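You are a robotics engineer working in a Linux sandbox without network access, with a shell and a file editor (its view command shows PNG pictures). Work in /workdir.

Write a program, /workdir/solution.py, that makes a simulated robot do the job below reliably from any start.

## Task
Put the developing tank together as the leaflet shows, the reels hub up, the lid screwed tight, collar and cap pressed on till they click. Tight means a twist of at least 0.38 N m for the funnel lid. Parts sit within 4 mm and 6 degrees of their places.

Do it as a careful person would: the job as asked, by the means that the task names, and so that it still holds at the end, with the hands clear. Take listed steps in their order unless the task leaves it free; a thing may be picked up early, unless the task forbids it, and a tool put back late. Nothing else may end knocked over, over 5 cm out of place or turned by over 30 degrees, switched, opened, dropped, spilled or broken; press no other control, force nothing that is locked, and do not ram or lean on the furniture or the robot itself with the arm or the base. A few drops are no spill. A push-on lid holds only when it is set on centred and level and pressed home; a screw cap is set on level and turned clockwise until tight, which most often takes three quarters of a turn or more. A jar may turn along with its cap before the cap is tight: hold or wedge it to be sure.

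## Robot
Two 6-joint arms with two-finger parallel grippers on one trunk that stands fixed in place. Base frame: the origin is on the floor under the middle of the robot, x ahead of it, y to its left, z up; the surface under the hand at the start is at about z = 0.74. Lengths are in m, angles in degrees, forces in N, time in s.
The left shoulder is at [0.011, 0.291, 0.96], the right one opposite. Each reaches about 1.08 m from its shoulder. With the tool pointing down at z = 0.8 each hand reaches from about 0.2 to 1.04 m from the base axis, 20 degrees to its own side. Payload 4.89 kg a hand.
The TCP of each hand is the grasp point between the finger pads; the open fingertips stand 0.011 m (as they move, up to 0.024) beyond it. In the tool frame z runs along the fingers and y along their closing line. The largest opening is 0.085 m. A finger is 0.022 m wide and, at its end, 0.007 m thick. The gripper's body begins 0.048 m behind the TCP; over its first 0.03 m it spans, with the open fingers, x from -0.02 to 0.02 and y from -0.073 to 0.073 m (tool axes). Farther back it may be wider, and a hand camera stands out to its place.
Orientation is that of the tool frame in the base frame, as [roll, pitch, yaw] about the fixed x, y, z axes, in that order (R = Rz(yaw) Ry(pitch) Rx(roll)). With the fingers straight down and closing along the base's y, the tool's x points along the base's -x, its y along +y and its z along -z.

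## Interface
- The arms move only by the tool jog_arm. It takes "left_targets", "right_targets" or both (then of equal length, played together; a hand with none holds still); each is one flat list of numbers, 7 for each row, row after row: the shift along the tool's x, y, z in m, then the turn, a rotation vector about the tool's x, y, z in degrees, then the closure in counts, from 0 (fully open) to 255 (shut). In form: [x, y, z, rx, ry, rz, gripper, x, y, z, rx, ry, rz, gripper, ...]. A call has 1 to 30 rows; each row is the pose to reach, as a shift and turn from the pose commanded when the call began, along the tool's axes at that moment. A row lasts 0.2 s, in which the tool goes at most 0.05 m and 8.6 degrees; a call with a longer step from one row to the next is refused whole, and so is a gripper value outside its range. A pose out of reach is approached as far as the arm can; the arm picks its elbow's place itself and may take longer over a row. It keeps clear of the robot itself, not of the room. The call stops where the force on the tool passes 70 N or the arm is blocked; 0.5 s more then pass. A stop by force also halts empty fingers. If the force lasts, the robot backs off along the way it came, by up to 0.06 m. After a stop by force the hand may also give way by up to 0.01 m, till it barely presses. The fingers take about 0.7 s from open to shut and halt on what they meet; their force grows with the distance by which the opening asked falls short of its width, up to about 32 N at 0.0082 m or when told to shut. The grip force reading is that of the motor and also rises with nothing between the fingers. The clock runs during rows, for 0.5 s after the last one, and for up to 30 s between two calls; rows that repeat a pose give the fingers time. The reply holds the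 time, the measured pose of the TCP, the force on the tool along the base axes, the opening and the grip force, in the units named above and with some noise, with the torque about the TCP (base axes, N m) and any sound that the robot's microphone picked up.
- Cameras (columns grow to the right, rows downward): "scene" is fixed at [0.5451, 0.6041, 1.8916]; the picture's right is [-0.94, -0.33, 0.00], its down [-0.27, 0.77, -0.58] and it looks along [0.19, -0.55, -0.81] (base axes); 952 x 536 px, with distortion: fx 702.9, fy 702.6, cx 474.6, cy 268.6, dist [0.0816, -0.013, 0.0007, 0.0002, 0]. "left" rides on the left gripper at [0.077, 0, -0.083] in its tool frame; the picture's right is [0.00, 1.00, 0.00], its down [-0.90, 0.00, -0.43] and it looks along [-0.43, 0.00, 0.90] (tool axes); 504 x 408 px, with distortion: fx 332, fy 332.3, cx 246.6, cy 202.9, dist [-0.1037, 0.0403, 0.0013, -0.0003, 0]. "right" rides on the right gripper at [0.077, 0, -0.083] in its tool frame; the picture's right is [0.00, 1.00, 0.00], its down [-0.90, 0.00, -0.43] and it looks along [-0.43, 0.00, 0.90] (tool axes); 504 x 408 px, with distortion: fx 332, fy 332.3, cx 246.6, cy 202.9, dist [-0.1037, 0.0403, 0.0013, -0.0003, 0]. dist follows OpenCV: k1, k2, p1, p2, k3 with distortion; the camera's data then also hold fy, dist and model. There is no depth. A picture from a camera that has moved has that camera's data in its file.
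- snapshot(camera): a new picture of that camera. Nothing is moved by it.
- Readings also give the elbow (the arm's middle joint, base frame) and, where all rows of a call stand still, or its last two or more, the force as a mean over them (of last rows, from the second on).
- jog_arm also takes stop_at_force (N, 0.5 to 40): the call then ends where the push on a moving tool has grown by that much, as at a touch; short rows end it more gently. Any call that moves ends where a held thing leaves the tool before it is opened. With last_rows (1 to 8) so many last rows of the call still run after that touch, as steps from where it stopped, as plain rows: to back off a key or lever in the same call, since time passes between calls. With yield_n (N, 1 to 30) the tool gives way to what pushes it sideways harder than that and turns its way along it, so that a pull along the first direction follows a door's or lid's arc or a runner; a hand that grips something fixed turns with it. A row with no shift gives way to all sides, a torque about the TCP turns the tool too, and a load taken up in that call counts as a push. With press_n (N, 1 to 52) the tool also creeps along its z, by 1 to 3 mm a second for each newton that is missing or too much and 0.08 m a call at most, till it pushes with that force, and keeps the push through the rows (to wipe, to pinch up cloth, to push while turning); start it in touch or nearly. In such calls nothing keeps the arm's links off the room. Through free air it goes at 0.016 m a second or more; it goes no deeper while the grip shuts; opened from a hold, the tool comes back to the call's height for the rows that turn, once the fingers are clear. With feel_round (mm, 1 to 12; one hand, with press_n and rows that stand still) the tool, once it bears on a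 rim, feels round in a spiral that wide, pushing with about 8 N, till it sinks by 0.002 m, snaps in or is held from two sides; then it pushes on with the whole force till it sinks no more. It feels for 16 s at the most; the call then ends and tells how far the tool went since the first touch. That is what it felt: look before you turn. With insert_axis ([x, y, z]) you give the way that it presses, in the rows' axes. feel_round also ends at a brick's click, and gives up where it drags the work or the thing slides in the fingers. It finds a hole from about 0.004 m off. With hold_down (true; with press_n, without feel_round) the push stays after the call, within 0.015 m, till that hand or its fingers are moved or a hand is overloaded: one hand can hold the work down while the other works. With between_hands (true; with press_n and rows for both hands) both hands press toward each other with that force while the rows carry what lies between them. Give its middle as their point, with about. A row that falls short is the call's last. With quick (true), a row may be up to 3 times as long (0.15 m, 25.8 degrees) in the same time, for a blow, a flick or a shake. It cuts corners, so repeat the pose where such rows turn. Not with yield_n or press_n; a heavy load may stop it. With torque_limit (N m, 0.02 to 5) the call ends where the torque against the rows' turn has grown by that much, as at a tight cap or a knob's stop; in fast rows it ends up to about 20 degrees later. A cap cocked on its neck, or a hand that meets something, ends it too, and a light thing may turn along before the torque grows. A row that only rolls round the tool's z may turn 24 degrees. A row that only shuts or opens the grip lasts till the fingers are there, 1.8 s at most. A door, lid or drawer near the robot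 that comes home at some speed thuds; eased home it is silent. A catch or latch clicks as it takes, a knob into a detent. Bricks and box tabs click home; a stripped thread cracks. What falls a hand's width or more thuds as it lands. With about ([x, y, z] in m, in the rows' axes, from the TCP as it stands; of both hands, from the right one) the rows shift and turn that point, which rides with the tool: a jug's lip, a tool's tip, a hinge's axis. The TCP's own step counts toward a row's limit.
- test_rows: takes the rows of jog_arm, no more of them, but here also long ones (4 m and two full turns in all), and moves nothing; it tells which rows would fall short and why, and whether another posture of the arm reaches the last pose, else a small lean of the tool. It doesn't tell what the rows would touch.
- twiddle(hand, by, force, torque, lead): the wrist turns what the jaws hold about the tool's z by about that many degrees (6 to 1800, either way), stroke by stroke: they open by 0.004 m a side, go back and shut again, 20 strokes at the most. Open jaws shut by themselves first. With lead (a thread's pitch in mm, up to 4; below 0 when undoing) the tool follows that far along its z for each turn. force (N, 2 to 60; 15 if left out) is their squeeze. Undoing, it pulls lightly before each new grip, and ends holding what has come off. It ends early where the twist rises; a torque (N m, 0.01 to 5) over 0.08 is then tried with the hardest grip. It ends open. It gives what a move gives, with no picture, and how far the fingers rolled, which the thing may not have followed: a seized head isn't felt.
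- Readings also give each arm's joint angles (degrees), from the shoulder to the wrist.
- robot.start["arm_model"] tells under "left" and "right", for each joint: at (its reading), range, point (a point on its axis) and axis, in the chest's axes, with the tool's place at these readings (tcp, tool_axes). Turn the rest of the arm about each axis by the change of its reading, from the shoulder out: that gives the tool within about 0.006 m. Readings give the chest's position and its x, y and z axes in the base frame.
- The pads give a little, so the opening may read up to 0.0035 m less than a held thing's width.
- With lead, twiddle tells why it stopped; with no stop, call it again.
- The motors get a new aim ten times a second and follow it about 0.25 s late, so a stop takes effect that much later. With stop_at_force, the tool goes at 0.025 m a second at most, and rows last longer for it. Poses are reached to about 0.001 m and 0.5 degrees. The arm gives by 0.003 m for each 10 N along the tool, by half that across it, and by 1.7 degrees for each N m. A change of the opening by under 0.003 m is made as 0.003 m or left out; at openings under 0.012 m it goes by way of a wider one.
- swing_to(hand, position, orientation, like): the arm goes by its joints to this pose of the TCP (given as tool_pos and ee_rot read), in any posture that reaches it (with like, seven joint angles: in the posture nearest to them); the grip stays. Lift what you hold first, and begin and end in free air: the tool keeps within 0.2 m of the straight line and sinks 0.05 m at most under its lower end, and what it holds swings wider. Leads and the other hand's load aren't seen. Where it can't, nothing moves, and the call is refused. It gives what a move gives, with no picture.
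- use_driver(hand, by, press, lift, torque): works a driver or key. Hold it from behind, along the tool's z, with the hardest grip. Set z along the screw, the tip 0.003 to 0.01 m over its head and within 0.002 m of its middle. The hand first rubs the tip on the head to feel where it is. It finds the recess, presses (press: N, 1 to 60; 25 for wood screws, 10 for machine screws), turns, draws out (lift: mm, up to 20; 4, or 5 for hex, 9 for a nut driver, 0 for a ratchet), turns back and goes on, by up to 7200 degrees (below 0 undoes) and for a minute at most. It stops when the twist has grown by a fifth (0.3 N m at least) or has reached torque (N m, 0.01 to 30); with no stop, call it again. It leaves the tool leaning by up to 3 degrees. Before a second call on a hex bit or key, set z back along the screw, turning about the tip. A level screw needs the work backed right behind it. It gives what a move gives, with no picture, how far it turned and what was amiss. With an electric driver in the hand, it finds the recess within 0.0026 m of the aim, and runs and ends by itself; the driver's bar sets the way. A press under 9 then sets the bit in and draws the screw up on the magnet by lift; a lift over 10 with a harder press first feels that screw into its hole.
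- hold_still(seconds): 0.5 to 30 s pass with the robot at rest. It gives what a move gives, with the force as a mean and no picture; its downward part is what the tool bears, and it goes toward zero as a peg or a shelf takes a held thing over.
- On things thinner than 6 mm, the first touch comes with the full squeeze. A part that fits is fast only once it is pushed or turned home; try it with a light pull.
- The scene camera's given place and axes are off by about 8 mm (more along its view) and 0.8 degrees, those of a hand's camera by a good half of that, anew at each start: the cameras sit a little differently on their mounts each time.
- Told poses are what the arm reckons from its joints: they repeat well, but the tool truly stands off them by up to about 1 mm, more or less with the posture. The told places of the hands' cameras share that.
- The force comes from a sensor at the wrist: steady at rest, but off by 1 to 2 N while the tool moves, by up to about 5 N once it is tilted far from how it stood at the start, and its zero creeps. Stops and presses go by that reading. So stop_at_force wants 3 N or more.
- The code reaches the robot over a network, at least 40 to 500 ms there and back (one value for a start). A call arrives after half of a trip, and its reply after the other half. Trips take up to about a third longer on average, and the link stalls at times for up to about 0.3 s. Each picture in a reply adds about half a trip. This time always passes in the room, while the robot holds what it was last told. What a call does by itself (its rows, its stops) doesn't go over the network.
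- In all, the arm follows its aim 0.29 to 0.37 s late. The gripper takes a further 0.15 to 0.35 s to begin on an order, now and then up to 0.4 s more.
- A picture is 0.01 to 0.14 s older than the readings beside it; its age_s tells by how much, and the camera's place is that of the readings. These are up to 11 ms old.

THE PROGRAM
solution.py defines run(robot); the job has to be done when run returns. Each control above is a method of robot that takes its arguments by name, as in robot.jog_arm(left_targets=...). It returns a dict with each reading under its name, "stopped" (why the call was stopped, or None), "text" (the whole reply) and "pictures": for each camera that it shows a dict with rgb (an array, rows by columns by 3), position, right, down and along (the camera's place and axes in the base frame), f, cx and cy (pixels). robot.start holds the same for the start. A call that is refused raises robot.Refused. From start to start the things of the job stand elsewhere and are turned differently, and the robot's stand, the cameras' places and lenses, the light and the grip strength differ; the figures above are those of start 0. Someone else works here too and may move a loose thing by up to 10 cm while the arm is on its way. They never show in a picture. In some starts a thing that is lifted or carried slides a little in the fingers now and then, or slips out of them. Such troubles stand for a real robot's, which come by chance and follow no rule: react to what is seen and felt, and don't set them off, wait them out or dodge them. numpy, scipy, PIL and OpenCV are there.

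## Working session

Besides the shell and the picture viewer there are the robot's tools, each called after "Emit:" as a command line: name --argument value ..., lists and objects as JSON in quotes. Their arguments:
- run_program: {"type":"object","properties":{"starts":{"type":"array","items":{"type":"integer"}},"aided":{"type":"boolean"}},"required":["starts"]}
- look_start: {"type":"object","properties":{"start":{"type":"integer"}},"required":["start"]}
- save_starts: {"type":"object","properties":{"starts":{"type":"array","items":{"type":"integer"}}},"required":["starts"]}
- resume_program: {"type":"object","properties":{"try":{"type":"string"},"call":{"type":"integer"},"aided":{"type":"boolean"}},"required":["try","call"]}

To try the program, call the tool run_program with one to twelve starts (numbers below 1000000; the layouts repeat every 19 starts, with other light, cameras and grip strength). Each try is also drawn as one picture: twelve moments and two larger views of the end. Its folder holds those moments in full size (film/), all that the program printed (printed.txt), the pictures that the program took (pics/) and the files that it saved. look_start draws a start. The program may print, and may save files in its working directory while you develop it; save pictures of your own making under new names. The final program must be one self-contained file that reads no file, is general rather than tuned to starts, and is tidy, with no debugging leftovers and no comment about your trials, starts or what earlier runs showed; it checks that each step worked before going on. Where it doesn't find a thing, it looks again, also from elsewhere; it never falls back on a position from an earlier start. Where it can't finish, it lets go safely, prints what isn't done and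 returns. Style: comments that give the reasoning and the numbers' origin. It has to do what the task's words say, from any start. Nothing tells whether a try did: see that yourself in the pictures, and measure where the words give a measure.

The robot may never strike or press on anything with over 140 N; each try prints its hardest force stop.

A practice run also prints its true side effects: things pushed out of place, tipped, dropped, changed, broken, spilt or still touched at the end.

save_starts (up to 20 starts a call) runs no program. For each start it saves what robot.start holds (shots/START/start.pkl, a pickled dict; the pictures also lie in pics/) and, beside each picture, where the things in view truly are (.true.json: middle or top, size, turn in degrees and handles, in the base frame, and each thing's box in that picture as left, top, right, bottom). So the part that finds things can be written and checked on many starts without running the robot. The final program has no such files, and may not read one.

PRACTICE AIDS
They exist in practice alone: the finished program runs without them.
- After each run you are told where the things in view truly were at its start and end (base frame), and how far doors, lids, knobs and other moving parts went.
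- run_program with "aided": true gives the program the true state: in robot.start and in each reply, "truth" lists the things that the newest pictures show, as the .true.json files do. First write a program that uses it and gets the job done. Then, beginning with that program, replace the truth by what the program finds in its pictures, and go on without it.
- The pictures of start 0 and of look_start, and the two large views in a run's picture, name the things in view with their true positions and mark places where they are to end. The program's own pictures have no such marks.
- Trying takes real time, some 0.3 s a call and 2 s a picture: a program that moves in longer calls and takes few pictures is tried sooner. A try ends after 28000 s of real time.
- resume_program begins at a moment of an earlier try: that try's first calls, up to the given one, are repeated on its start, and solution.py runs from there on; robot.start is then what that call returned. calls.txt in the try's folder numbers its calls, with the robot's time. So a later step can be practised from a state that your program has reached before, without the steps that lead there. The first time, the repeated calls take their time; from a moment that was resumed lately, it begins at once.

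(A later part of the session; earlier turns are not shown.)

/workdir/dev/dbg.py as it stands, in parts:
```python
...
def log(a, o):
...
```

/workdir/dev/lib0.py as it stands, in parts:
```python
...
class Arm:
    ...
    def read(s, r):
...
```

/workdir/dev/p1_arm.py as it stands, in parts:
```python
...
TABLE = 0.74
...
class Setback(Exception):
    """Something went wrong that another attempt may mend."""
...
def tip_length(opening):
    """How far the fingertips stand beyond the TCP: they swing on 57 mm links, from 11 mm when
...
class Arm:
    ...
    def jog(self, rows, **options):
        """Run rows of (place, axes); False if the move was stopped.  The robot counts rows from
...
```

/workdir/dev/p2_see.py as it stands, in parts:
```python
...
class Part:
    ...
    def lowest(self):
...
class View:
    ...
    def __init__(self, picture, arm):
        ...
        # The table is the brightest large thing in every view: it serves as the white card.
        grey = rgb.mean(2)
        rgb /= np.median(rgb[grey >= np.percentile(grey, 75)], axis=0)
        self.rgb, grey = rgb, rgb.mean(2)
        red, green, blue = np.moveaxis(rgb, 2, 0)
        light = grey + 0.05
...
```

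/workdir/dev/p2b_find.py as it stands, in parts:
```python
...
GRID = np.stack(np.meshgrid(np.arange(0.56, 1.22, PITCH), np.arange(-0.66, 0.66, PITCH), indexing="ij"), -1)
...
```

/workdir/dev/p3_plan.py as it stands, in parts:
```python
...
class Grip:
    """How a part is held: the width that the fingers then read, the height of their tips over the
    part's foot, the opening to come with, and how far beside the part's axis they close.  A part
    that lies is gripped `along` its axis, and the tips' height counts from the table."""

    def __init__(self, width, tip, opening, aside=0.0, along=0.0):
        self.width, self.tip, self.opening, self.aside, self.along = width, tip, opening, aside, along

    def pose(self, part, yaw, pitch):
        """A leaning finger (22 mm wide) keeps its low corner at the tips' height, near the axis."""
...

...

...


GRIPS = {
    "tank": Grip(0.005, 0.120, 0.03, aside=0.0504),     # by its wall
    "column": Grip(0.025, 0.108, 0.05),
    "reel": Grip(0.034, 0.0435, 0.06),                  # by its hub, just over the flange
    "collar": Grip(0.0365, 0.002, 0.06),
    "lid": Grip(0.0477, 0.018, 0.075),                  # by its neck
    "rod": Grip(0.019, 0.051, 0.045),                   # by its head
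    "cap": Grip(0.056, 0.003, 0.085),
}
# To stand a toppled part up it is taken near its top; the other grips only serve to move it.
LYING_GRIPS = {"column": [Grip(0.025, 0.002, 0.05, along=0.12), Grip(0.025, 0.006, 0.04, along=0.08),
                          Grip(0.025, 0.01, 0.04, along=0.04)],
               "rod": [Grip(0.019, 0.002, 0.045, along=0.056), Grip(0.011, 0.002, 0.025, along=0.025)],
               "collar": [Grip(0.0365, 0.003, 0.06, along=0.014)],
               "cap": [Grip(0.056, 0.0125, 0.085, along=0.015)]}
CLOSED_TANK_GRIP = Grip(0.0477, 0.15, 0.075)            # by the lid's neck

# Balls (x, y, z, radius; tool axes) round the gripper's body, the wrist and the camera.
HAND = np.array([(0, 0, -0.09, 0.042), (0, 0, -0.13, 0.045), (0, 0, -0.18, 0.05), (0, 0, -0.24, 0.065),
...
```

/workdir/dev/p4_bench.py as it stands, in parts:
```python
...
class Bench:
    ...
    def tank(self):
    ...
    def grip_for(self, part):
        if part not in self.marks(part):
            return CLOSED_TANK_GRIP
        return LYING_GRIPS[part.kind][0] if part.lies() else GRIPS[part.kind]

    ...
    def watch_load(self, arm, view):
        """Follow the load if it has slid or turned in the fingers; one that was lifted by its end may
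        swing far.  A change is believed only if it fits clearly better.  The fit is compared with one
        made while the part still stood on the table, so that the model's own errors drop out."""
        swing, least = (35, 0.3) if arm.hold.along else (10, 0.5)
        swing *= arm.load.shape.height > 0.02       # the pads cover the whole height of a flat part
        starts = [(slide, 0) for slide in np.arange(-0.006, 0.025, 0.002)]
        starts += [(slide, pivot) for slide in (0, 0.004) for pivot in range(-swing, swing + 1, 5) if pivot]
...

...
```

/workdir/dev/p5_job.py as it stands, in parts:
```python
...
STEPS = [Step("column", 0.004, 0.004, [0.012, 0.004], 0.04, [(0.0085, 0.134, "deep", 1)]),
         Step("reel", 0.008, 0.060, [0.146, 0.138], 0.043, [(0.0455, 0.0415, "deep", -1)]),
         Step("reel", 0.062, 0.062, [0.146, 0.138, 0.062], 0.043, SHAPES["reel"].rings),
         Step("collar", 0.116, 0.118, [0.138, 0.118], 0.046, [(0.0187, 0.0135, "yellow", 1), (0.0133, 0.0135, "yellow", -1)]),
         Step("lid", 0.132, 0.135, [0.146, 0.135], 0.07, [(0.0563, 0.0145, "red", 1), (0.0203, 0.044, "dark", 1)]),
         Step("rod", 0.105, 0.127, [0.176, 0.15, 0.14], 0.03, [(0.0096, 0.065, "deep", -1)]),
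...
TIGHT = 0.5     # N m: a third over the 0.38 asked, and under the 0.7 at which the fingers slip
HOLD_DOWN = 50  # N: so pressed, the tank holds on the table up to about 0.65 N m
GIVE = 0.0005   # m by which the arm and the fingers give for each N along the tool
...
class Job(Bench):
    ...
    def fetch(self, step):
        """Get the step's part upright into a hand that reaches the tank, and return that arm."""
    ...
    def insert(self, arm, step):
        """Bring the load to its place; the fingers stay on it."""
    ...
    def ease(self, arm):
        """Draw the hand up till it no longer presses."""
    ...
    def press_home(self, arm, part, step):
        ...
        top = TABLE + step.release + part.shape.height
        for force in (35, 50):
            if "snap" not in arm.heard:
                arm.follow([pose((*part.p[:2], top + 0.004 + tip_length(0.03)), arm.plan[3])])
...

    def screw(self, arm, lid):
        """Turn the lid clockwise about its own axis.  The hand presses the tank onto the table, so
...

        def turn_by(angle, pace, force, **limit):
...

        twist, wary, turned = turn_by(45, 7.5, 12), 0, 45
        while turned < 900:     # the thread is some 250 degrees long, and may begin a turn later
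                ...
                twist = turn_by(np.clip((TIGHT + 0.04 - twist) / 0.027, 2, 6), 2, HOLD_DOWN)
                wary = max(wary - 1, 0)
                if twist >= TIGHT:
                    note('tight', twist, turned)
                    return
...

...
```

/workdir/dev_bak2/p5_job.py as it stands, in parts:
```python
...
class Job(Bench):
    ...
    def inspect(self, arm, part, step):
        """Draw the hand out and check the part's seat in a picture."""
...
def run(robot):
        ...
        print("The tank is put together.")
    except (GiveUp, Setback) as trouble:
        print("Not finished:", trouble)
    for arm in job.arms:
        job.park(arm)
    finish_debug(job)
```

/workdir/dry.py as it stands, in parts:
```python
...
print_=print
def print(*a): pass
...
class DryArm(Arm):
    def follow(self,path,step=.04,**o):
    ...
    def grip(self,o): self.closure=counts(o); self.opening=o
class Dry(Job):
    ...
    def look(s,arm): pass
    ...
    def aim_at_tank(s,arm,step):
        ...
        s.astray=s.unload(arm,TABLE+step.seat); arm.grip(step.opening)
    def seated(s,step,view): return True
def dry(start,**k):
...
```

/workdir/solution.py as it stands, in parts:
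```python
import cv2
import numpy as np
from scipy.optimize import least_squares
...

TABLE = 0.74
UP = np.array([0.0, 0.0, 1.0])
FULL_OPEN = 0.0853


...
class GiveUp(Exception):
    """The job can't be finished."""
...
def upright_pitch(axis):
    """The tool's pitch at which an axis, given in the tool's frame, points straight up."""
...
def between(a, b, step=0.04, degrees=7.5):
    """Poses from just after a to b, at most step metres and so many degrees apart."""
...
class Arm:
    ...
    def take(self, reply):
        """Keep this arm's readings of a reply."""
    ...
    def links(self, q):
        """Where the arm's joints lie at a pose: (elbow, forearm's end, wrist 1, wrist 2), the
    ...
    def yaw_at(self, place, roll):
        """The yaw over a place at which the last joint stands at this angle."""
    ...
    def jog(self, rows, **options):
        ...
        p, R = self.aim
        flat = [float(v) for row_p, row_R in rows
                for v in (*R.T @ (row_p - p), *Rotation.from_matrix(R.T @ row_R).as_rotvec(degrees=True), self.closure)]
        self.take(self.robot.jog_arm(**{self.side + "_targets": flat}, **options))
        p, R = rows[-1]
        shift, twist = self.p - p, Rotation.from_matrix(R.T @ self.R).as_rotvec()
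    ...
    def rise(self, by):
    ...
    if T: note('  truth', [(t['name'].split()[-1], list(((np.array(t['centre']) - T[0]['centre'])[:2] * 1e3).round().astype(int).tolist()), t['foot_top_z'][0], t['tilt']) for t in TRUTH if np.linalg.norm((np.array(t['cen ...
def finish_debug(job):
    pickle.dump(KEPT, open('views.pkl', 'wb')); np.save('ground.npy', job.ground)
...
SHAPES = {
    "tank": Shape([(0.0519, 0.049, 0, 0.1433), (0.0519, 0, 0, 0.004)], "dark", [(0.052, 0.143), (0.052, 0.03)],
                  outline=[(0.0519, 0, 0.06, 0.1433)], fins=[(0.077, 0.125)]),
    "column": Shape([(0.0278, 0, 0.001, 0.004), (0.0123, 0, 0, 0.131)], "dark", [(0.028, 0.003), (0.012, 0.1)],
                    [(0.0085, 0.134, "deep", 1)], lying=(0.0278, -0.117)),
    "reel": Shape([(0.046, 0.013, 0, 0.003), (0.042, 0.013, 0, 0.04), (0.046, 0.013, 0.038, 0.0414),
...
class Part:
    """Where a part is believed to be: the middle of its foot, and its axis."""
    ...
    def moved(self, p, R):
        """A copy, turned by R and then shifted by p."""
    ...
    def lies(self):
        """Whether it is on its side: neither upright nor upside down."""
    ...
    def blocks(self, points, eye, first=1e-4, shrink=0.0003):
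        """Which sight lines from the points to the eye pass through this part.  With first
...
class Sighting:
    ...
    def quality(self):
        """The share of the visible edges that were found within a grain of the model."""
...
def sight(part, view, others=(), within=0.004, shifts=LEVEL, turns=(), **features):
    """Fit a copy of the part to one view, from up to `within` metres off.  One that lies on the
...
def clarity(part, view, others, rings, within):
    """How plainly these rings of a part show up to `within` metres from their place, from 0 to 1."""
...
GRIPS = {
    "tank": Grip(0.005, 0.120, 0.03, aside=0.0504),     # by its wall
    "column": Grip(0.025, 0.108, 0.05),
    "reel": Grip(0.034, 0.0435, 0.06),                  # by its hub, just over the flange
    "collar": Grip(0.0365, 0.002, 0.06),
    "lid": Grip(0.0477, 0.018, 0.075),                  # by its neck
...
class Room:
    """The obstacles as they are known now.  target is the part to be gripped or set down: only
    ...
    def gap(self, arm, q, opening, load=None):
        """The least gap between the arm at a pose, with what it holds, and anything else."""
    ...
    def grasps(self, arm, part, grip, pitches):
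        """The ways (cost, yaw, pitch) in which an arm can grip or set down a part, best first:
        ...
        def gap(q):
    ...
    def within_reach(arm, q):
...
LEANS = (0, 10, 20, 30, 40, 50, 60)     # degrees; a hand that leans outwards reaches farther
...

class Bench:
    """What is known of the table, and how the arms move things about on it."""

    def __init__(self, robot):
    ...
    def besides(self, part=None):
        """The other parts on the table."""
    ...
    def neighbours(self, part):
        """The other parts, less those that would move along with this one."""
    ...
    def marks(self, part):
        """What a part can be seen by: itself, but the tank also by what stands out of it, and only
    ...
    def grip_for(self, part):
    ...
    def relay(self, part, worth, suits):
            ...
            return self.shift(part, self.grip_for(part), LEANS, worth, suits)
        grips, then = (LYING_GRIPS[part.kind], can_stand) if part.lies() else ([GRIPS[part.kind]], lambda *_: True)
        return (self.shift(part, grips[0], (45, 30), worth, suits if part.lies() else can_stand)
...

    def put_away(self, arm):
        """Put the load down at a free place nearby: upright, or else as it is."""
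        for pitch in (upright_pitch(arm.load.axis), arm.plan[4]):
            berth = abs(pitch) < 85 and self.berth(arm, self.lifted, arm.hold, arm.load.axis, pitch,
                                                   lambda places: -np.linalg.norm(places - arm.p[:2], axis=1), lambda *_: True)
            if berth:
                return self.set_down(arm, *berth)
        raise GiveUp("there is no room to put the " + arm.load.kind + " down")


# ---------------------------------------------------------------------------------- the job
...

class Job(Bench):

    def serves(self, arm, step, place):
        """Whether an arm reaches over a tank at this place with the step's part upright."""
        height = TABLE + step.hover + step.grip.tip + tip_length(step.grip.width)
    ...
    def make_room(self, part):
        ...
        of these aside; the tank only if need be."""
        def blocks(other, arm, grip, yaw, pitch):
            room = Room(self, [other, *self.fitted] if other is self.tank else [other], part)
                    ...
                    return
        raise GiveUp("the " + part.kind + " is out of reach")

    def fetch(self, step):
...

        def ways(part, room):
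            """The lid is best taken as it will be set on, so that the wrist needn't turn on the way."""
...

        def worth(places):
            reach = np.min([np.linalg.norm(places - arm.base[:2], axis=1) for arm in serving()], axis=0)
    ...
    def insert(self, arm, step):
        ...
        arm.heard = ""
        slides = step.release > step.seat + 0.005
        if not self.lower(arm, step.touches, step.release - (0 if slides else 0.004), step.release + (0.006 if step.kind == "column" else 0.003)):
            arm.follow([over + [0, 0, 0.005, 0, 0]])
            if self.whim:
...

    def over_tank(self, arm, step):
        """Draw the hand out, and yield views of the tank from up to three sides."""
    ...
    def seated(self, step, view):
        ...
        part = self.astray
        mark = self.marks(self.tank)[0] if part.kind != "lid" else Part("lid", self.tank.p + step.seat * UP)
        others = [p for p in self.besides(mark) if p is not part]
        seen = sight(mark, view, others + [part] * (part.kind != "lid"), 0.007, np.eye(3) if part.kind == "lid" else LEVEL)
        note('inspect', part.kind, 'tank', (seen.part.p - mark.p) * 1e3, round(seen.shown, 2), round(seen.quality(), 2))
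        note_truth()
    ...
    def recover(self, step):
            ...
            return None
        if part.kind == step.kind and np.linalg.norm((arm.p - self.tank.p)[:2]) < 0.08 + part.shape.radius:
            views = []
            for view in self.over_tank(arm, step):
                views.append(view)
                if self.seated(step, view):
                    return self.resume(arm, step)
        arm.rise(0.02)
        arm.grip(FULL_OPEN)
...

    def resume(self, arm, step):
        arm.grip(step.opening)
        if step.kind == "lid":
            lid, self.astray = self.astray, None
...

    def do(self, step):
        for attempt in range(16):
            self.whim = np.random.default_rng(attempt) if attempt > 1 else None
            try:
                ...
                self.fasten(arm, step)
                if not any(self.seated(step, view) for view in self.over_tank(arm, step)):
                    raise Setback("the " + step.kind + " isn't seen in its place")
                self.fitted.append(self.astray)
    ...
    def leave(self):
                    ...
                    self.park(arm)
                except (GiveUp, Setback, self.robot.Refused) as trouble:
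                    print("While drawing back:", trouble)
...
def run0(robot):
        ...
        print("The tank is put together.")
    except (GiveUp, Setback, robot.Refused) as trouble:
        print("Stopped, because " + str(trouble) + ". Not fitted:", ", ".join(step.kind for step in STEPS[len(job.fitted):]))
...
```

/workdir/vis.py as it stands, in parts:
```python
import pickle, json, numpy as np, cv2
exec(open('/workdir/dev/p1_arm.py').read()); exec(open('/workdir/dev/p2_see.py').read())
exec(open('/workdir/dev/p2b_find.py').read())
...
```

```bash
cd /workdir && python3 - <<'EOF'
import glob,re,collections
C=collections.Counter()
for f in sorted(glob.glob('runs/0[1-9]*_start*/log.txt')):
    last={'l':'','r':''}; step=''; prev=''
    for l in open(f):
        if l.startswith('STEP'): step=l.split()[1]
        if l.startswith('    #'):
            side=l.split()[1]; h=''.join(re.findall(r'(snap|thud|click|crack|knock|clack|\bbang)',l.split(' op ')[1]))
            if len(h)>len(last[side]):
                new=h[len(last[side]):]; press='press_n' in l
                C[step,new,press]+=1
                if not press or step not in('collar','cap'): print(f[5:17],step,new,re.sub(r'\s+',' ',l)[:130])
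            last[side]=h
print(C)
EOF
grep -n "^19[6-9]\|^ *19[6-9]" runs/033_start70/calls.txt | cut -c1-300; grep "truth" runs/033_start70/log.txt | tail -1 | cut -c170-; for f in runs/03[13]*/log.txt; do grep "  truth" $f | tail -1 | grep -o "('cap'[^)]*)"; done | cut -d']' -f2 | sort | uniq -c
```

```text
017_start0/l column thud  #41 r 0.7872 -0.2906 1.0616 6.2 -0.0 F [ 0.5 -0.4 0.4] T [0.04 0.08 0. ] op 0.0 row 10 (right hand): the held thing left the tool
017_start2/l column thud  #44 l 0.8386 0.4360 1.0507 -47.4 0.1 F [-0.5 0.1 -0.3] T [ 0. -0.09 -0.01] op 0.0 row 4 (left hand): the held thing left the tool
017_start2/l rod thud  #174 l 0.8497 0.2246 1.0341 -2.0 -0.2 F [-0.8 -0.3 0.1] T [ 0.04 -0.15 0. ] op 0.0 row 15 (left hand): the held thing left the to
017_start6/l reel thud  #57 l 0.8581 0.2781 0.9959 0.1 -0.0 F [ 0.7 0.4 -1. ] T [-0.06 0.09 0. ] op 0.0 row 7 (left hand): the held thing left the tool t
019_start0/l lid thud  #124 r 0.8744 -0.4424 0.9681 151.5 -0.2 F [0.9 0.3 0.1] T [-0.07 0.15 0. ] op 0.0 row 7 (right hand): the held thing left the too
019_start2/l reel thud  #55 l 0.7944 0.3979 0.9971 23.2 -0.2 F [-0.5 -0.5 0.1] T [ 0.08 -0.12 0. ] op 0.0 row 11 (left hand): the held thing left the too
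021_start3/l rod thud  #409 r 0.9175 -0.3958 1.0691 -150.0 -24.9 F [ 2.5 -1.1 -1.3] T [0.25 0.29 0.19] op 0.0 row 1 (right hand): the held thing left th
023_start20/ rod thud  #172 r 0.8051 -0.1988 1.0158 -150.0 -0.0 F [-0.1 -0.2 0.5] T [ 0.07 -0.01 -0.03] op 0.0 row 5 (right hand): the held thing left t
023_start23/ reel thud  #81 l 0.8664 0.1737 0.9975 -5.0 0.3 F [-0.7 -0.3 0.8] T [ 0.06 -0.1 0. ] op 0.0 row 6 (left hand): the held thing left the tool t
024_start24/ rod thud  #139 r 0.7391 -0.0649 1.0344 -42.2 0.3 F [0.1 0.7 0.3] T [-0.09 0.04 0. ] op 0.0 row 18 (right hand): the held thing left the too
024_start25/ rod thud  #146 r 0.7869 -0.1940 1.0342 8.9 0.0 F [0. 0.3 0.1] T [-0.06 0. -0.01] op 0.0 row 12 (right hand): the held thing left the tool t
024_start28/ column thudthud  #30 l 0.7467 0.1152 1.0608 -28.1 -0.2 F [-0.2 -0.4 0.1] T [ 0.06 -0.04 -0.02] op 0.0 row 10 (left hand): the held thing left the 
024_start28/ column thud  #31 l 0.7470 0.1156 1.0807 -28.0 -0.1 F [-0.2 -0.2 -0.3] T [ 0.03 -0.04 0. ] op 0.0 thud, thudthud 
025_start25/ collar thud  #97 r 0.7356 0.0882 0.9526 -1.7 -0.1 F [ 0.1 -0.1 -0.3] T [-0.01 0.03 -0.01] op 0.0072 row 7 (right hand): the held thing left th
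026_start34/ column thud  #75 l 0.7608 0.1700 1.0303 1.1 0.4 F [ 0.5 0. -0.2] T [0.01 0.06 0.01] op 0.0 row 4 (left hand): the held thing left the tool thu
026_start36/ lid thud  #124 l 0.8440 0.1294 0.9692 154.3 -0.1 F [ 0.6 -0.9 -0.1] T [ 0.14 0.08 -0.02] op 0.0 row 8 (left hand): the held thing left the 
026_start39/ column thud  #54 r 0.7727 -0.3608 1.0617 42.3 0.4 F [-0.1 -0.4 -0.2] T [ 0.06 -0.04 -0.02] op 0.0 row 12 (right hand): the held thing left the
026_start39/ column thudthud  #55 r 0.7728 -0.3612 1.0813 42.3 0.4 F [ 0.1 -0.4 -0.4] T [ 0.05 0. -0.01] op 0.0 thudthud, thud 
026_start40/ cap thud  #190 l 0.8182 0.4239 0.9822 -49.1 0.1 F [ 0. -0.4 0. ] T [ 0.06 -0.02 0. ] op 0.0 row 23 (left hand): the held thing left the too
026_start42/ lid thud  #140 l 0.8210 0.2621 0.9689 164.1 0.1 F [ 0.6 -0.1 -0.7] T [ 0.02 0.07 -0.01] op 0.0173 row 13 (left hand): the held thing left t
026_start42/ cap thud  #214 l 0.8473 0.2038 0.9815 -38.5 -0.0 F [ 0. -0.2 -0.7] T [ 0.02 -0.02 0. ] op 0.0 row 15 (left hand): the held thing left the t
028_start37/ collar thud  #92 l 0.7250 -0.1002 0.9511 -0.5 -0.3 F [-0.3 1.1 -0.6] T [-0.15 -0.05 0. ] op 0.0 row 6 (left hand): the held thing left the too
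028_start37/ cap thud  #210 r 0.8583 -0.0954 0.9820 -3.5 0.0 F [-0.7 0.6 -0.3] T [-0.08 -0.09 -0.01] op 0.0 row 8 (right hand): the held thing left the 
028_start39/ reel thud  #67 r 0.7831 0.0660 0.9952 25.8 -0.0 F [ 0.1 0. -0.4] T [ 0.01 0.02 -0.02] op 0.0 row 9 (right hand): the held thing left the too
028_start39/ rod thud  #194 r 0.8636 -0.1445 1.0345 -3.6 0.0 F [ 0. -0.9 -0.3] T [ 0.13 0.01 -0.02] op 0.0 row 11 (right hand): the held thing left the 
028_start39/ rod thud  #222 l 0.8690 -0.2115 0.8382 -14.9 39.9 F [-1.3 -0.1 0.1] T [ 0. -0.12 0.05] op 0.0 row 5 (left hand): the held thing left the to
028_start44/ collar thud  #97 r 0.7849 -0.0359 0.9533 -6.1 -0.0 F [ 0.7 0.4 -0.1] T [-0.04 0.1 0.01] op 0.0 row 10 (right hand): the held thing left the to
028_start49/ cap thud  #177 l 0.7781 -0.0269 0.9819 -27.2 -0.1 F [ 0.3 -0.1 -0.2] T [0.02 0.03 0. ] op 0.0087 row 12 (left hand): the held thing left th
031_start60/ reel thud  #68 r 0.8270 -0.0132 0.9954 8.0 0.2 F [-0.4 0.8 -0.1] T [-0.11 -0.03 -0.02] op 0.0 row 7 (right hand): the held thing left the to
031_start65/ column thud  #33 l 0.7084 -0.0559 0.9955 13.2 -0.0 F [ 0.7 -0.2 -0.1] T [0.02 0.09 0.01] op 0.0 {'stop_at_force': 4.0} row 2 (left hand): the 
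033_start70/ cap snap  #198 l 0.8866 0.2302 0.9290 -23.6 -0.1 F [0.1 0.2 0.1] T [-0.05 0.05 0. ] op 0.0744 snap 
033_start77/ reel thud  #66 r 0.7966 0.0409 0.9959 41.2 0.1 F [-0.1 1. -0.8] T [-0.16 -0.01 -0.01] op 0.0 row 9 (right hand): the held thing left the too
Counter({('collar', 'snap', True): 82, ('cap', 'snap', True): 70, ('rod', 'thud', False): 7, ('column', 'thud', False): 6, ('reel', 'thud', False): 6, ('cap', 'thud', False): 4, ('lid', 'thud', False): 3, ('collar', 'thud', False): 3, ('column', 'thudthud', False): 2, ('cap', 'snap', False): 1})
196:196 441.8 s jog_arm
197:197 445.1 s jog_arm
198:198 446.6 s jog_arm
199:199 448.0 s jog_arm
0.856, 0), ('lid', [0, 0], 0.872, 0), ('cap', [-1, 0], 0.906, 0)]
     23 , 0.905, 0)
      1 , 0.906, 0)
```

```bash
cd /workdir && sed -n 258,275p runs/033_start77/log.txt | sed 's/  */ /g' | cut -c1-170; cat > t37.py <<'EOF'
exec(open('dry.py').read().split("if __name__")[0])
j=Dry(77,ground=np.load('runs/033_start77/ground.npy'))
j.loose=[p for p in j.loose if p.kind in('lid','rod','cap','tank')]; j.tank.p[:2]=(.827,-.059)
st=STEPS[4]; a=j.fetch(st); j.aim_at_tank(a,st)
for k,q,h in j.carried: print_(q.round(3),round(h.lowest()-TABLE,3),'to holder',round(np.linalg.norm(h.p[:2]-(.77,-.39)),3))
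g=j.ground; m=(g<0)&(np.linalg.norm(GRID-(.77,-.39),axis=2)<.08); print_(GRID[m].min(0),GRID[m].max(0))
EOF
python3 t37.py; grep -o '"name": "rod holder"[^}]*' shots/1/pics/000_scene.true.json | head -2; python3 -c "
import json;print([t for t in json.load(open('/workdir/shots/1/pics/000_scene.true.json'))['things'] if 'holder' in t['name']])"
```

```text
 #160 r 0.8269 -0.0580 0.8930 41.0 -0.3 F [ 0.4 1.1 -0.4] T [-0.16 0.06 0.01] op 0.0364 snap
 #161 r 0.8272 -0.0578 0.9446 41.0 -0.2 F [-0.7 1.3 -0.6] T [-0.17 -0.1 0.01] op 0.0364 snap
 view 47 #162
inspect collar tank [-0.03 0.37 0. ] 0.77 0.89
 truth [('tank', [0, 0], 0.74, 0), ('column', [0, 1], 0.744, 0), ('reel', [0, 1], 0.802, 0), ('reel', [-1, 2], 0.748, 0), ('collar', [0, 1], 0.856, 0)]
 clarity collar 0.76
 offset [ -0.38 0.54 116. ]
STEP lid
 #163 r 0.8751 -0.3604 0.8411 149.8 0.1 F [ 0.3 1.2 -0.2] T [-0.17 0.04 0.02] op 0.0744 snap
 view 48 #164
spot lid [-0.28 -0.11 0. ] 1.0 0.9 ERR [0.17 0.22 0.85] tilt 0
 #165 r 0.8751 -0.3597 0.7803 150.3 -0.0 F [-0.2 0.8 0. ] T [-0.1 -0.03 0. ] op 0.0744 {'stop_at_force': 5.0} snap
 #166 r 0.8750 -0.3597 0.7804 150.3 -0.0 F [0. 0.8 0.2] T [-0.11 -0.01 0. ] op 0.0476 snap
 view 49 #167
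gripped lid 0.0476 [ 0.17 -0.1 0. ] 0.74 0.69 ERR [0.33 0.11 0.85] tilt 0
 #168 r 0.8749 -0.3597 0.8005 149.8 -0.0 F [-0.6 0.7 -1.3] T [-0.11 -0.07 -0.01] op 0.048 snap
 #169 r 0.7208 -0.2390 0.8318 156.9 -0.2 F [0.3 0.6 0.6] T [-0.1 0.06 -0.01] op 0.03 row 7 (right hand): the held thing left the tool snap
SETBACK the lid slipped out of the fingers
[  0.875  -0.359   0.8   150.      0.   ] 0.02 to holder 0.109
[  0.859  -0.347   0.815 150.69    0.   ] 0.035 to holder 0.099
[  0.844  -0.335   0.83  151.381   0.   ] 0.05 to holder 0.092
[  0.813  -0.311   0.83  152.762   0.   ] 0.05 to holder 0.09
[  0.782  -0.288   0.83  154.143   0.   ] 0.05 to holder 0.103
[  0.751  -0.264   0.83  155.524   0.   ] 0.05 to holder 0.128
[  0.72   -0.24    0.83  156.905   0.   ] 0.05 to holder 0.158
[  0.713  -0.21    0.84  158.298   0.   ] 0.06 to holder 0.189
[  0.719  -0.198   0.867 158.766   0.   ] 0.087 to holder 0.198
[  0.725  -0.186   0.894 159.234   0.   ] 0.113 to holder 0.208
[  0.731  -0.175   0.92  159.702   0.   ] 0.14 to holder 0.219
[  0.74   -0.157   0.944 160.404   0.   ] 0.164 to holder 0.235
[  0.749  -0.139   0.968 161.106   0.   ] 0.188 to holder 0.252
[ 0.724 -0.424] [ 0.796 -0.356]
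[]
```

```bash
cd /workdir && cat > /tmp/e.py <<'EOF'
import sys; sys.path.insert(0,'/workdir'); from ed import *
sub('p4','''        swing, least = (35, 0.3) if arm.hold.along else (10, 0.5)
        swing *= arm.load.shape.height > 0.02       # the pads cover the whole height of a flat part
''','''        swing, least = arm.hold.swing, 0.3 if arm.hold.along else 0.5
''')
sub('p4','''"""Follow the load if it has slid or turned in the fingers; one that was lifted by its end may
        swing far.  A change is believed only if it fits clearly better.  The fit is compared with one
        made while the part still stood on the table, so that the model's own errors drop out."""''',
'''"""Follow the load if it has slid or turned in the fingers.  A change is believed only if it
        fits clearly better.  The fit is compared with one made while the part still stood on the table,
        so that the model's own errors drop out."""''')
sub('p3','''that lies is gripped `along` its axis, and the tips' height counts from the table."""

    def __init__(self, width, tip, opening, aside=0.0, along=0.0):
        self.width, self.tip, self.opening, self.aside, self.along = width, tip, opening, aside, along
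''','''that lies is gripped `along` its axis, and the tips' height counts from the table.  One that
    stands far out of the fingers can be levered round in them, by up to `swing` degrees."""

    def __init__(self, width, tip, opening, aside=0.0, along=0.0, swing=0):
        self.width, self.tip, self.opening = width, tip, opening
        self.aside, self.along, self.swing = aside, along, swing
''')
cut('p3','GRIPS = {\n','CLOSED_TANK_GRIP','''GRIPS = {
    "tank": Grip(0.005, 0.120, 0.03, aside=0.0504),     # by its wall
    "column": Grip(0.025, 0.108, 0.05, swing=10),
    "reel": Grip(0.034, 0.0435, 0.06, swing=10),        # by its hub, just over the flange
    "collar": Grip(0.0365, 0.002, 0.06),
    "lid": Grip(0.0477, 0.018, 0.075, swing=10),        # by its neck
    "rod": Grip(0.019, 0.051, 0.045),                   # by its head
    "cap": Grip(0.056, 0.003, 0.085),
}
# To stand a toppled part up it is taken near its top; the other grips only serve to move it.
LYING_GRIPS = {
    "column": [Grip(0.025, 0.002, 0.05, along=0.12, swing=35), Grip(0.025, 0.006, 0.04, along=0.08, swing=35),
               Grip(0.025, 0.01, 0.04, along=0.04, swing=35)],
    "rod": [Grip(0.019, 0.002, 0.045, along=0.056, swing=35), Grip(0.011, 0.002, 0.025, along=0.025)],
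    "collar": [Grip(0.0365, 0.003, 0.06, along=0.014)],
    "cap": [Grip(0.056, 0.0125, 0.085, along=0.015)],
}
''')
cut('p5','        for force in (35, 50):\n','    def screw(','''        for force in (35, 50):      # the collar takes about 25 N, the cap 12 N
            arm.follow([pose((*part.p[:2], top + 0.004 + tip_length(0.03)), arm.plan[3])])
            arm.grip(0.03)
            arm.jog([arm.aim] * 8, press_n=force)
            note('pressed', part.kind, round(arm.p[2] - tip_length(0.03) - top, 4), arm.heard)
            self.ease(arm)
            arm.grip(0.036)
            if "snap" in arm.heard:
                return
        raise Setback("the " + part.kind + " didn't click")

''')
EOF
python3 /tmp/e.py; python3 build.py; grep -h "^pressed" runs/0{24,26,28,30,31,33}*/log.txt | awk '{print $2,$3}' | sort | uniq -c | awk '{printf "%s %s x%s; ",$2,$3,$1}'; echo; grep -h "^tight" runs/0{24,26,28,30,31,33}*/log.txt | awk '{printf "%.2f/%d ",$2,$3}'
```

```text
1637 lines
cap -0.0018 x1; cap -0.0021 x1; cap -0.0024 x4; cap -0.0026 x3; cap -0.0027 x3; cap -0.0028 x3; cap -0.0029 x6; cap -0.003 x3; cap -0.0031 x6; cap -0.0032 x2; cap -0.0033 x2; cap -0.0034 x2; cap -0.0035 x1; cap -0.0036 x3; cap -0.0038 x1; cap -0.0039 x1; cap -0.004 x2; cap -0.0041 x1; cap -0.0046 x2; cap -0.0048 x1; cap -0.0054 x2; cap -0.0056 x1; collar -0.0018 x1; collar -0.0019 x1; collar -0.002 x1; collar -0.0021 x2; collar -0.0022 x1; collar -0.0024 x3; collar -0.0025 x3; collar -0.0026 x1; collar -0.0027 x8; collar -0.0028 x1; collar -0.0029 x8; collar -0.003 x3; collar -0.0031 x5; collar -0.0032 x4; collar -0.0034 x3; collar -0.0035 x2; collar -0.0036 x3; collar -0.0038 x1; collar -0.004 x1; collar -0.0042 x3; collar -0.0046 x1; collar -0.0061 x1; 
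0.52/256 0.50/253 0.55/248 0.50/249 0.51/250 0.52/259 0.52/256 0.53/872 0.52/256 0.53/256 0.52/254 0.50/249 0.51/256 0.54/250 0.53/255 0.53/249 0.54/255 0.52/248 0.53/249 0.51/249 0.53/249 0.53/256 0.56/254 0.52/255 0.57/260 0.52/253 0.52/251 0.55/251 0.51/252 0.57/250 0.51/250 0.56/251 0.51/250 0.53/251 0.51/257 0.54/252 0.52/254 0.52/249 0.52/257 0.52/250 0.51/250 0.51/248 0.52/248 0.50/251 0.56/251 0.58/252 0.59/261 0.56/251 0.54/256 0.58/251 0.54/250 0.54/249 0.56/255 0.53/255 0.50/251 0.57/250 
```

```bash
cd /workdir && f=$(grep -l "^tight 0.53.* 872" runs/0*/log.txt); echo $f; grep "press_n': \(12\|50\)" $f | sed 's/  */ /g' | awk '{print $1,$6,$5,$0}' | sed -E 's/^(#[0-9]+) ([-0-9.]+) ([0-9.]+) .* T \[(.*)\] op ([0-9.]+) (.*)/\1 \2 \3 T \4 \6/' | cut -c1-90 | head -14;  grep "press_n': \(12\|50\)" $f | wc -l; grep "MOVED tank" $f | tail -2
```

```text
runs/024_start30/log.txt
#144 11.7 0.9160 T -0.03 0.08 0.03 {'press_n': 12} 
#145 -33.1 0.9154 T -0.2 0.12 0.1  {'press_n': 12} 
#146 -33.4 0.9141 T -0.04 0.37 0.02 {'press_n': 50} 
#147 -181.0 0.9123 T -0.17 0.15 0.09 {'press_n': 50, 'torque_limit': 0.12} 
#154 146.7 0.9403 T -0.01 0. 0.01 {'press_n': 50} 
#155 99.1 0.9408 T -0.03 -0.02 0.  {'press_n': 50, 'torque_limit': 0.12} row 9 (left hand)
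#156 99.0 0.9404 T  0.03 0.05 -0.02 {'press_n': 50} 
#157 93.3 0.9402 T -0.05 0.22 0.08 {'press_n': 50} 
#158 87.4 0.9401 T 0. 0.23 0.13 {'press_n': 50} 
#159 81.2 0.9401 T -0.07 0.16 0.13 {'press_n': 50} 
#160 75.2 0.9401 T -0.05 0.18 0.14 {'press_n': 50} 
#161 52.2 0.9407 T -0.07 0.02 0.01 {'press_n': 50, 'torque_limit': 0.12} row 5 (left hand)
#162 52.1 0.9402 T -0.19 0.35 -0.02 {'press_n': 50} 
#163 46.4 0.9404 T -0.2 0.44 0.11 {'press_n': 50} 
58
  MOVED tank [0.744, 0.1, 0.813] tilt 0 from [0.798, 0.106, 0.813]
```

```bash
cd /workdir && cat > /tmp/e.py <<'EOF'
import sys; sys.path.insert(0,'/workdir'); from ed import *
sub('p5',"twist, wary, turned = turn_by(45, 7.5, 12), 0, 45","twist, turned, wary, firm = turn_by(45, 7.5, 12), 45, 0, 0")
sub('p5','''                wary = max(wary - 1, 0)
                if twist >= TIGHT:
''','''                wary, firm = max(wary - 1, 0), firm + 1 if twist >= ENOUGH else 0
                if twist >= TIGHT or firm > 4:
''')
sub('p5','''HOLD_DOWN = 50 ''','''ENOUGH = 0.43   # N m: will do if a weak grip slips at it, step after step
HOLD_DOWN = 50 ''')
EOF
python3 /tmp/e.py; python3 build.py; (timeout 570 python3 mc.py new "range(200,300)" > /tmp/mc_new.txt 2>&1 &) ; timeout 570 python3 mc.py old "range(200,300)" > /tmp/mc_old.txt 2>&1; sleep 3; cut -c1-330 /tmp/mc_old.txt; echo; cut -c1-330 /tmp/mc_new.txt
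```

```text
1638 lines
relays [ 5  9 12 27 29 11  7]
```

```bash
cd /workdir && sleep 45; pgrep -f mc.py; cut -c1-330 /tmp/mc_new.txt
```

```text
relays [ 1  8 12 22 26 23  4  4]
```

```bash
cd /workdir && cat > /tmp/e.py <<'EOF'
import sys; sys.path.insert(0,'/workdir'); from ed import *
sub('p1','import cv2\n','''"""Put a developing tank together: column, two reels, collar, lid, rod and cap, in the leaflet's order.

Seeing: every part is round, so it is modelled as a stack of tubes, and the model's edges are fitted
to the hand cameras' pictures.  A first tour over the table finds the parts and calibrates the cameras
on them.  Each part is measured again from close by before it is gripped, in the fingers while it is
carried, and in its seat afterwards; the tank is measured before every step.

Moving: one arm works at a time.  A part that no hand could bring to the tank is first put within
reach, and so is the tank itself.  Whatever goes wrong raises a Setback, after which the step begins
again from what can be seen: a part that has fallen is looked for and, if need be, stood up.

Lengths are in metres and angles in degrees.  A pose is (x, y, z, yaw, pitch) of the TCP.
"""
import cv2
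''')
sub('p1','''TABLE = 0.74
UP''','''TABLE = 0.74            # the height of its top
UP''')
sub('p1','''FULL_OPEN = 0.0853
''','''FULL_OPEN = 0.0853      # what the open fingers read
''')
sub('p1','''        flat = [float(v) for row_p, row_R in rows
                for v in (*R.T @ (row_p - p), *Rotation.from_matrix(R.T @ row_R).as_rotvec(degrees=True), self.closure)]
        self.take(self.robot.jog_arm(**{self.side + "_targets": flat}, **options))
''','''        flat = []
        for row_p, row_R in rows:
            rotvec = Rotation.from_matrix(R.T @ row_R).as_rotvec(degrees=True)
            flat += [float(v) for v in (*R.T @ (row_p - p), *rotvec, self.closure)]
        try:
            self.take(self.robot.jog_arm(**{self.side + "_targets": flat}, **options))
        except self.robot.Refused as refusal:
            self.plan = self.pose
            raise Setback("a move was refused: " + str(refusal))
''')
sub('p5','except (GiveUp, Setback, self.robot.Refused) as trouble:','except (GiveUp, Setback) as trouble:')
cut('p5','    except (GiveUp, Setback, robot.Refused) as trouble:','    finish_debug(job)','''    except (GiveUp, Setback) as trouble:
        print(f"Stopped, because {trouble}.")
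        print("Not fitted:", ", ".join(step.kind for step in STEPS[len(job.fitted):]))
    finally:
        job.leave()
''')
EOF
python3 /tmp/e.py; python3 build.py final; awk 'length>120{print FILENAME":"FNR": "$0}' solution.py | cut -c13-; python3 -m pyflakes solution.py 2>&1 | head
```

```text
1596 lines
269:         return self.p[2] + (np.minimum(foot * self.axis[2], top * self.axis[2]) - outer * np.linalg.norm(self.axis[:2])).min()
337:                  "grey": np.minimum.reduce([((blue - red) / light - 0.01) / 0.04, (0.85 - grey) / 0.1, (grey - 0.2) / 0.1]),
384:                 local = [((radius + 0.004) * np.cos(a), (radius + 0.004) * np.sin(a), z) for a in ring for z in (0, top)]
602:                 fill, beside = (cv2.filter2D(coloured, -1, k / k.sum()) / (share + 0.05) for k, share in zip(kernels, seen))
983:         seen = fits[np.argmax([fit.quality() - 5 * abs(slide) - 0.2 * bool(pivot) for fit, (slide, pivot) in zip(fits, starts)])]
1064:         seen = self.search(mark.kind, views, self.neighbours(part), tours, TABLE if mark is part else mark.p[2], fallen=True)
1268:                                                    lambda places: -np.linalg.norm(places - arm.p[:2], axis=1), lambda *_: True)
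1292:          Step("collar", 0.116, 0.118, [0.138, 0.118], 0.046, [(0.0187, 0.0135, "yellow", 1), (0.0133, 0.0135, "yellow", -1)]),
1338:                 if self.relay(other, self.near(other), lambda there, _: not blocks(there, *way) and (other is not self.tank or self.workable(there))):
1346:                 if arm.load.kind == step.kind and abs(upright_pitch(arm.load.axis)) < 5 and self.serves(arm, step, self.tank.p):
1355:             return [(cost - 0.2 * (arm in self.busy) + (step.kind == "lid") * abs(yaw - arm.yaw_at(self.tank.p, WOUND)) / 600,
1412:         if not self.lower(arm, step.touches, step.release - (0 if slides else 0.004), step.release + (0.006 if step.kind == "column" else 0.003)):
1447:             path = [self.carrying(held, foot, arm.pose[3] - a) for a in np.linspace(0, angle, int(angle / pace) + 2)[1:]]
1475:         arm.follow([self.carrying(held, foot, yaw) for yaw in np.linspace(arm.pose[3], arm.yaw_at(self.tank.p, WOUND), 45)])
1508:         seen = sight(mark, view, others + [part] * (part.kind != "lid"), 0.007, np.eye(3) if part.kind == "lid" else LEVEL)
1512:         shows = max(clarity(part.moved(z * UP, np.eye(3)), view, self.besides(), step.rings, 0.002) for z in (-0.002, 0.001, 0.004))
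python3.13: No module named pyflakes
```

```bash
cd /workdir && cat > /tmp/e.py <<'EOF'
import sys; sys.path.insert(0,'/workdir'); from ed import *
sub('p2','''        return self.p[2] + (np.minimum(foot * self.axis[2], top * self.axis[2]) - outer * np.linalg.norm(self.axis[:2])).min()
''','''        ends = np.minimum(foot * self.axis[2], top * self.axis[2])
        return self.p[2] + (ends - outer * np.linalg.norm(self.axis[:2])).min()
''')
sub('p2','''"grey": np.minimum.reduce([((blue - red) / light - 0.01) / 0.04, (0.85 - grey) / 0.1, (grey - 0.2) / 0.1]),''',
'''"grey": np.minimum(((blue - red) / light - 0.01) / 0.04, np.minimum(0.85 - grey, grey - 0.2) / 0.1),''')
sub('p2','''                local = [((radius + 0.004) * np.cos(a), (radius + 0.004) * np.sin(a), z) for a in ring for z in (0, top)]
''','''                wide = radius + 0.004
                local = [(wide * np.cos(a), wide * np.sin(a), z) for a in ring for z in (0, top)]
''')
sub('p2b','''/ (share + 0.05) for k, share in zip(kernels, seen))''','''/ (share + 0.05)
                                for k, share in zip(kernels, seen))''')
sub('p4','''        seen = fits[np.argmax([fit.quality() - 5 * abs(slide) - 0.2 * bool(pivot) for fit, (slide, pivot) in zip(fits, starts)])]
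''','''        doubts = [5 * abs(slide) + 0.2 * bool(pivot) for slide, pivot in starts]
        seen = fits[np.argmax([fit.quality() - doubt for fit, doubt in zip(fits, doubts)])]
''')
sub('p4','''        seen = self.search(mark.kind, views, self.neighbours(part), tours, TABLE if mark is part else mark.p[2], fallen=True)
''','''        foot = TABLE if mark is part else mark.p[2]
        seen = self.search(mark.kind, views, self.neighbours(part), tours, foot, fallen=True)
''')
cut('p4','    def put_away(self, arm):','        raise GiveUp("there is no room','''    def put_away(self, arm):
        """Put the load down at a free place nearby: upright, or else as it is."""
        def nearby(places):
            return -np.linalg.norm(places - arm.p[:2], axis=1)

        for pitch in (upright_pitch(arm.load.axis), arm.plan[4]):
            berth = abs(pitch) < 85 and self.berth(arm, self.lifted, arm.hold, arm.load.axis, pitch, nearby, anywhere)
            if berth:
                return self.set_down(arm, *berth)
''')
sub('p4','([GRIPS[part.kind]], lambda *_: True)','([GRIPS[part.kind]], anywhere)')
sub('p4','''

class Bench:''','''

def anywhere(part, room):
    """The condition that every place meets."""
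    return True


class Bench:''')
sub('p5','''         Step("collar", 0.116, 0.118, [0.138, 0.118], 0.046, [(0.0187, 0.0135, "yellow", 1), (0.0133, 0.0135, "yellow", -1)]),
''','''         Step("collar", 0.116, 0.118, [0.138, 0.118], 0.046,
              [(0.0187, 0.0135, "yellow", 1), (0.0133, 0.0135, "yellow", -1)]),
''')
cut('p5','        def blocks(other, arm, grip, yaw, pitch):','        raise GiveUp("the " + part.kind + " is out of reach")','''        def gap(other, arm, grip, yaw, pitch):
            room = Room(self, [other, *self.fitted] if other is self.tank else [other], part)
            return min(room.gap(arm, q(part, yaw, pitch), grip.opening) for q in (grip.pose, grip.hover))

        def out_of(way):
            return lambda there, _: gap(there, *way) >= 0.012 and (there.kind != "tank" or self.workable(there))

        options, grips = [], LYING_GRIPS[part.kind] if part.lies() else [self.grip_for(part)]
        for arm in self.arms:
            for grip in grips:
                for cost, yaw, pitch in Room(self, [], part).grasps(arm, part, grip, {*LEANS, *-np.array(LEANS)}):
                    way = arm, grip, yaw, pitch
                    blockers = [other for other in self.loose if other is not part and gap(other, *way) < 0.004]
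                    options += [(cost + len(blockers) + (self.tank in blockers) / 2, other, way) for other in blockers]
        tried = []
        for _, other, way in sorted(options, key=lambda option: option[0]):
            if tried.count(other) < 2:
                tried.append(other)
                if self.relay(other, self.near(other), out_of(way)):
                    return
''')
sub('p5','''                if arm.load.kind == step.kind and abs(upright_pitch(arm.load.axis)) < 5 and self.serves(arm, step, self.tank.p):
''','''                ready = arm.load.kind == step.kind and abs(upright_pitch(arm.load.axis)) < 5
                if ready and self.serves(arm, step, self.tank.p):
''')
cut('p5','        def ways(part, room):','        def worth(places):','''        def detour(arm, yaw):
            """The lid is best taken as it will be set on, so that the wrist needn't turn on the way."""
            winding = abs(yaw - arm.yaw_at(self.tank.p, WOUND)) if step.kind == "lid" else 0
            return winding / 600 + 0.2 * (arm not in self.busy)

        def ways(part, room):
            return [(cost + detour(arm, yaw), yaw, arm, part)
                    for arm in serving() for cost, yaw, _ in room.grasps(arm, part, step.grip, [0])]

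''')
sub('p5','''        slides = step.release > step.seat + 0.005
        if not self.lower(arm, step.touches, step.release - (0 if slides else 0.004), step.release + (0.006 if step.kind == "column" else 0.003)):
''','''        # A part that is held down to its seat is sent 4 mm deeper, so that the touch ends the move.
        deepest = step.release - (0 if step.release > step.seat + 0.005 else 0.004)
        if not self.lower(arm, step.touches, deepest, step.release + (0.006 if step.kind == "column" else 0.003)):
''')
sub('p5','''            path = [self.carrying(held, foot, arm.pose[3] - a) for a in np.linspace(0, angle, int(angle / pace) + 2)[1:]]
''','''            yaws = arm.pose[3] - np.linspace(0, angle, int(angle / pace) + 2)[1:]
            path = [self.carrying(held, foot, yaw) for yaw in yaws]
''')
sub('p5','''        arm.follow([self.carrying(held, foot, yaw) for yaw in np.linspace(arm.pose[3], arm.yaw_at(self.tank.p, WOUND), 45)])
''','''        yaws = np.linspace(arm.pose[3], arm.yaw_at(self.tank.p, WOUND), 45)
        arm.follow([self.carrying(held, foot, yaw) for yaw in yaws])
''')
cut('p5','        mark = self.marks(self.tank)[0] if part.kind != "lid"',"        note('inspect'",'''        # The tank may have shifted under the hand, so it is measured first; under the lid, by the lid.
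        if part.kind == "lid":
            mark = Part("lid", self.tank.p + step.seat * UP)
            seen = sight(mark, view, self.besides(), 0.007, np.eye(3))
        else:
            mark = self.marks(self.tank)[0]
            seen = sight(mark, view, self.besides(mark) + [part], 0.007)
''')
sub('p5','''        shows = max(clarity(part.moved(z * UP, np.eye(3)), view, self.besides(), step.rings, 0.002) for z in (-0.002, 0.001, 0.004))
''','''        shows = max(clarity(Part(part.kind, part.p + z * UP), view, self.besides(), step.rings, 0.002)
                    for z in (-0.002, 0.001, 0.004))
''')
sub('p5','''        if part.kind == step.kind and np.linalg.norm((arm.p - self.tank.p)[:2]) < 0.08 + part.shape.radius:
            views = []
            for view in self.over_tank(arm, step):
                views.append(view)
                if self.seated(step, view):
                    return self.resume(arm, step)
''','''        by_tank = part.kind == step.kind and np.linalg.norm((arm.p - self.tank.p)[:2]) < 0.08 + part.shape.radius
        if by_tank and self.inspect(arm, step):
            return self.resume(arm, step)
''')
sub('p5','''                if not any(self.seated(step, view) for view in self.over_tank(arm, step)):
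''','''                if not self.inspect(arm, step):
''')
cut('p5','    def over_tank(self, arm, step):','    def seated(','''    def inspect(self, arm, step):
        """Draw the hand out and look into the tank, from up to three sides; True if the part sits right."""
        height = TABLE + max(0.205, step.seat + SHAPES[step.kind].height + 0.06)
        arm.rise(max(height - arm.plan[2], 0.02))
        roll = arm.links(arm.plan)[2]
        for more in (0, 90, 180):
            q = pose((*self.tank.p[:2], arm.plan[2]), arm.yaw_at(self.tank.p, roll - np.copysign(more, roll)))
            if more or np.linalg.norm((q - arm.plan)[:2]) > 0.015:
                arm.follow([Room.within_reach(arm, row) for row in between(arm.plan, q)])
            if self.seated(step, self.look(arm)):
                return True
        return False

''')
sub('p5','''    def resume(self, arm, step):
''','''    def resume(self, arm, step):
        """Get the hand ready for a part that has fallen into its seat: the lid is gripped again."""
''')
sub('p5','''    def do(self, step):
''','''    def do(self, step):
        """Carry out a step and see that it worked, beginning again after each setback."""
''')
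sub('p5','''class Job(Bench):

''','''class Job(Bench):
    """The leaflet's steps."""

''')
EOF
python3 /tmp/e.py; python3 build.py final; awk 'length>120{print FNR": "$0}' solution.py; python3 dry.py "range(19)" | cut -c1-60 | awk '{print $2}' | sort | uniq -c
cat > lint.py <<'EOF'
import ast,sys,builtins
src=open('solution.py').read(); T=ast.parse(src)
names=[n.id for n in ast.walk(T) if isinstance(n,ast.Name) and isinstance(n.ctx,ast.Load)]; attrs=[n.attr for n in ast.walk(T) if isinstance(n,ast.Attribute) and isinstance(n.ctx,ast.Load)]
for f in ast.walk(T):
    if isinstance(f,ast.FunctionDef):
        if f.name not in names+attrs and not f.name.startswith('__'): print('unused def',f.name)
        st={n.id for n in ast.walk(f) if isinstance(n,ast.Name) and isinstance(n.ctx,ast.Store)}|{a.arg for a in f.args.args}; ld={n.id for n in ast.walk(f) if isinstance(n,ast.Name) and isinstance(n.ctx,ast.Load)}
        if st-ld-{'_','self'}: print(f.name,'unused',st-ld-{'_','self'})
print('attrs',{n.attr for n in ast.walk(T) if isinstance(n,ast.Attribute) and isinstance(n.ctx,ast.Store)}-set(attrs))
stored={n.id for n in ast.walk(T) if isinstance(n,ast.Name) and isinstance(n.ctx,ast.Store)}
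print('globals',{t.id for n in T.body if isinstance(n,ast.Assign) for t in n.targets if isinstance(t,ast.Name)}-set(names))
defs=stored|{n.name for n in ast.walk(T) if isinstance(n,(ast.FunctionDef,ast.ClassDef,ast.ExceptHandler))}|{n.arg for n in ast.walk(T) if isinstance(n,ast.arg)}|{'np','cv2','least_squares','Rotation'}|set(dir(builtins))
print('undefined',set(names)-defs)
EOF
python3 lint.py
```

```text
1627 lines
     19 ok
anywhere unused {'room', 'part'}
unused def run
attrs {'rgb'}
globals set()
undefined set()
```

```bash
cd /workdir && cat > /tmp/e.py <<'EOF'
import sys; sys.path.insert(0,'/workdir'); from ed import *
sub('p2','        self.rgb, grey = rgb, rgb.mean(2)\n        red, green','        grey = rgb.mean(2)\n        red, green')
s=open('/workdir/vis.py').read()
s=s.replace("exec(open('/workdir/dev/p2_see.py').read())","exec(open('/workdir/dev/p2_see.py').read().replace('grey = rgb.mean(2)\\n        red,','self.rgb, grey = rgb, rgb.mean(2)\\n        red,'))")
open('/workdir/vis.py','w').write(s)
EOF
python3 /tmp/e.py; python3 build.py final; python3 lint.py; rm -rf dev_bak5; cp -r dev dev_bak5; cp solution.py final_v1.py
```

```text
1627 lines
anywhere unused {'room', 'part'}
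unused def run
attrs set()
globals set()
undefined set()
```

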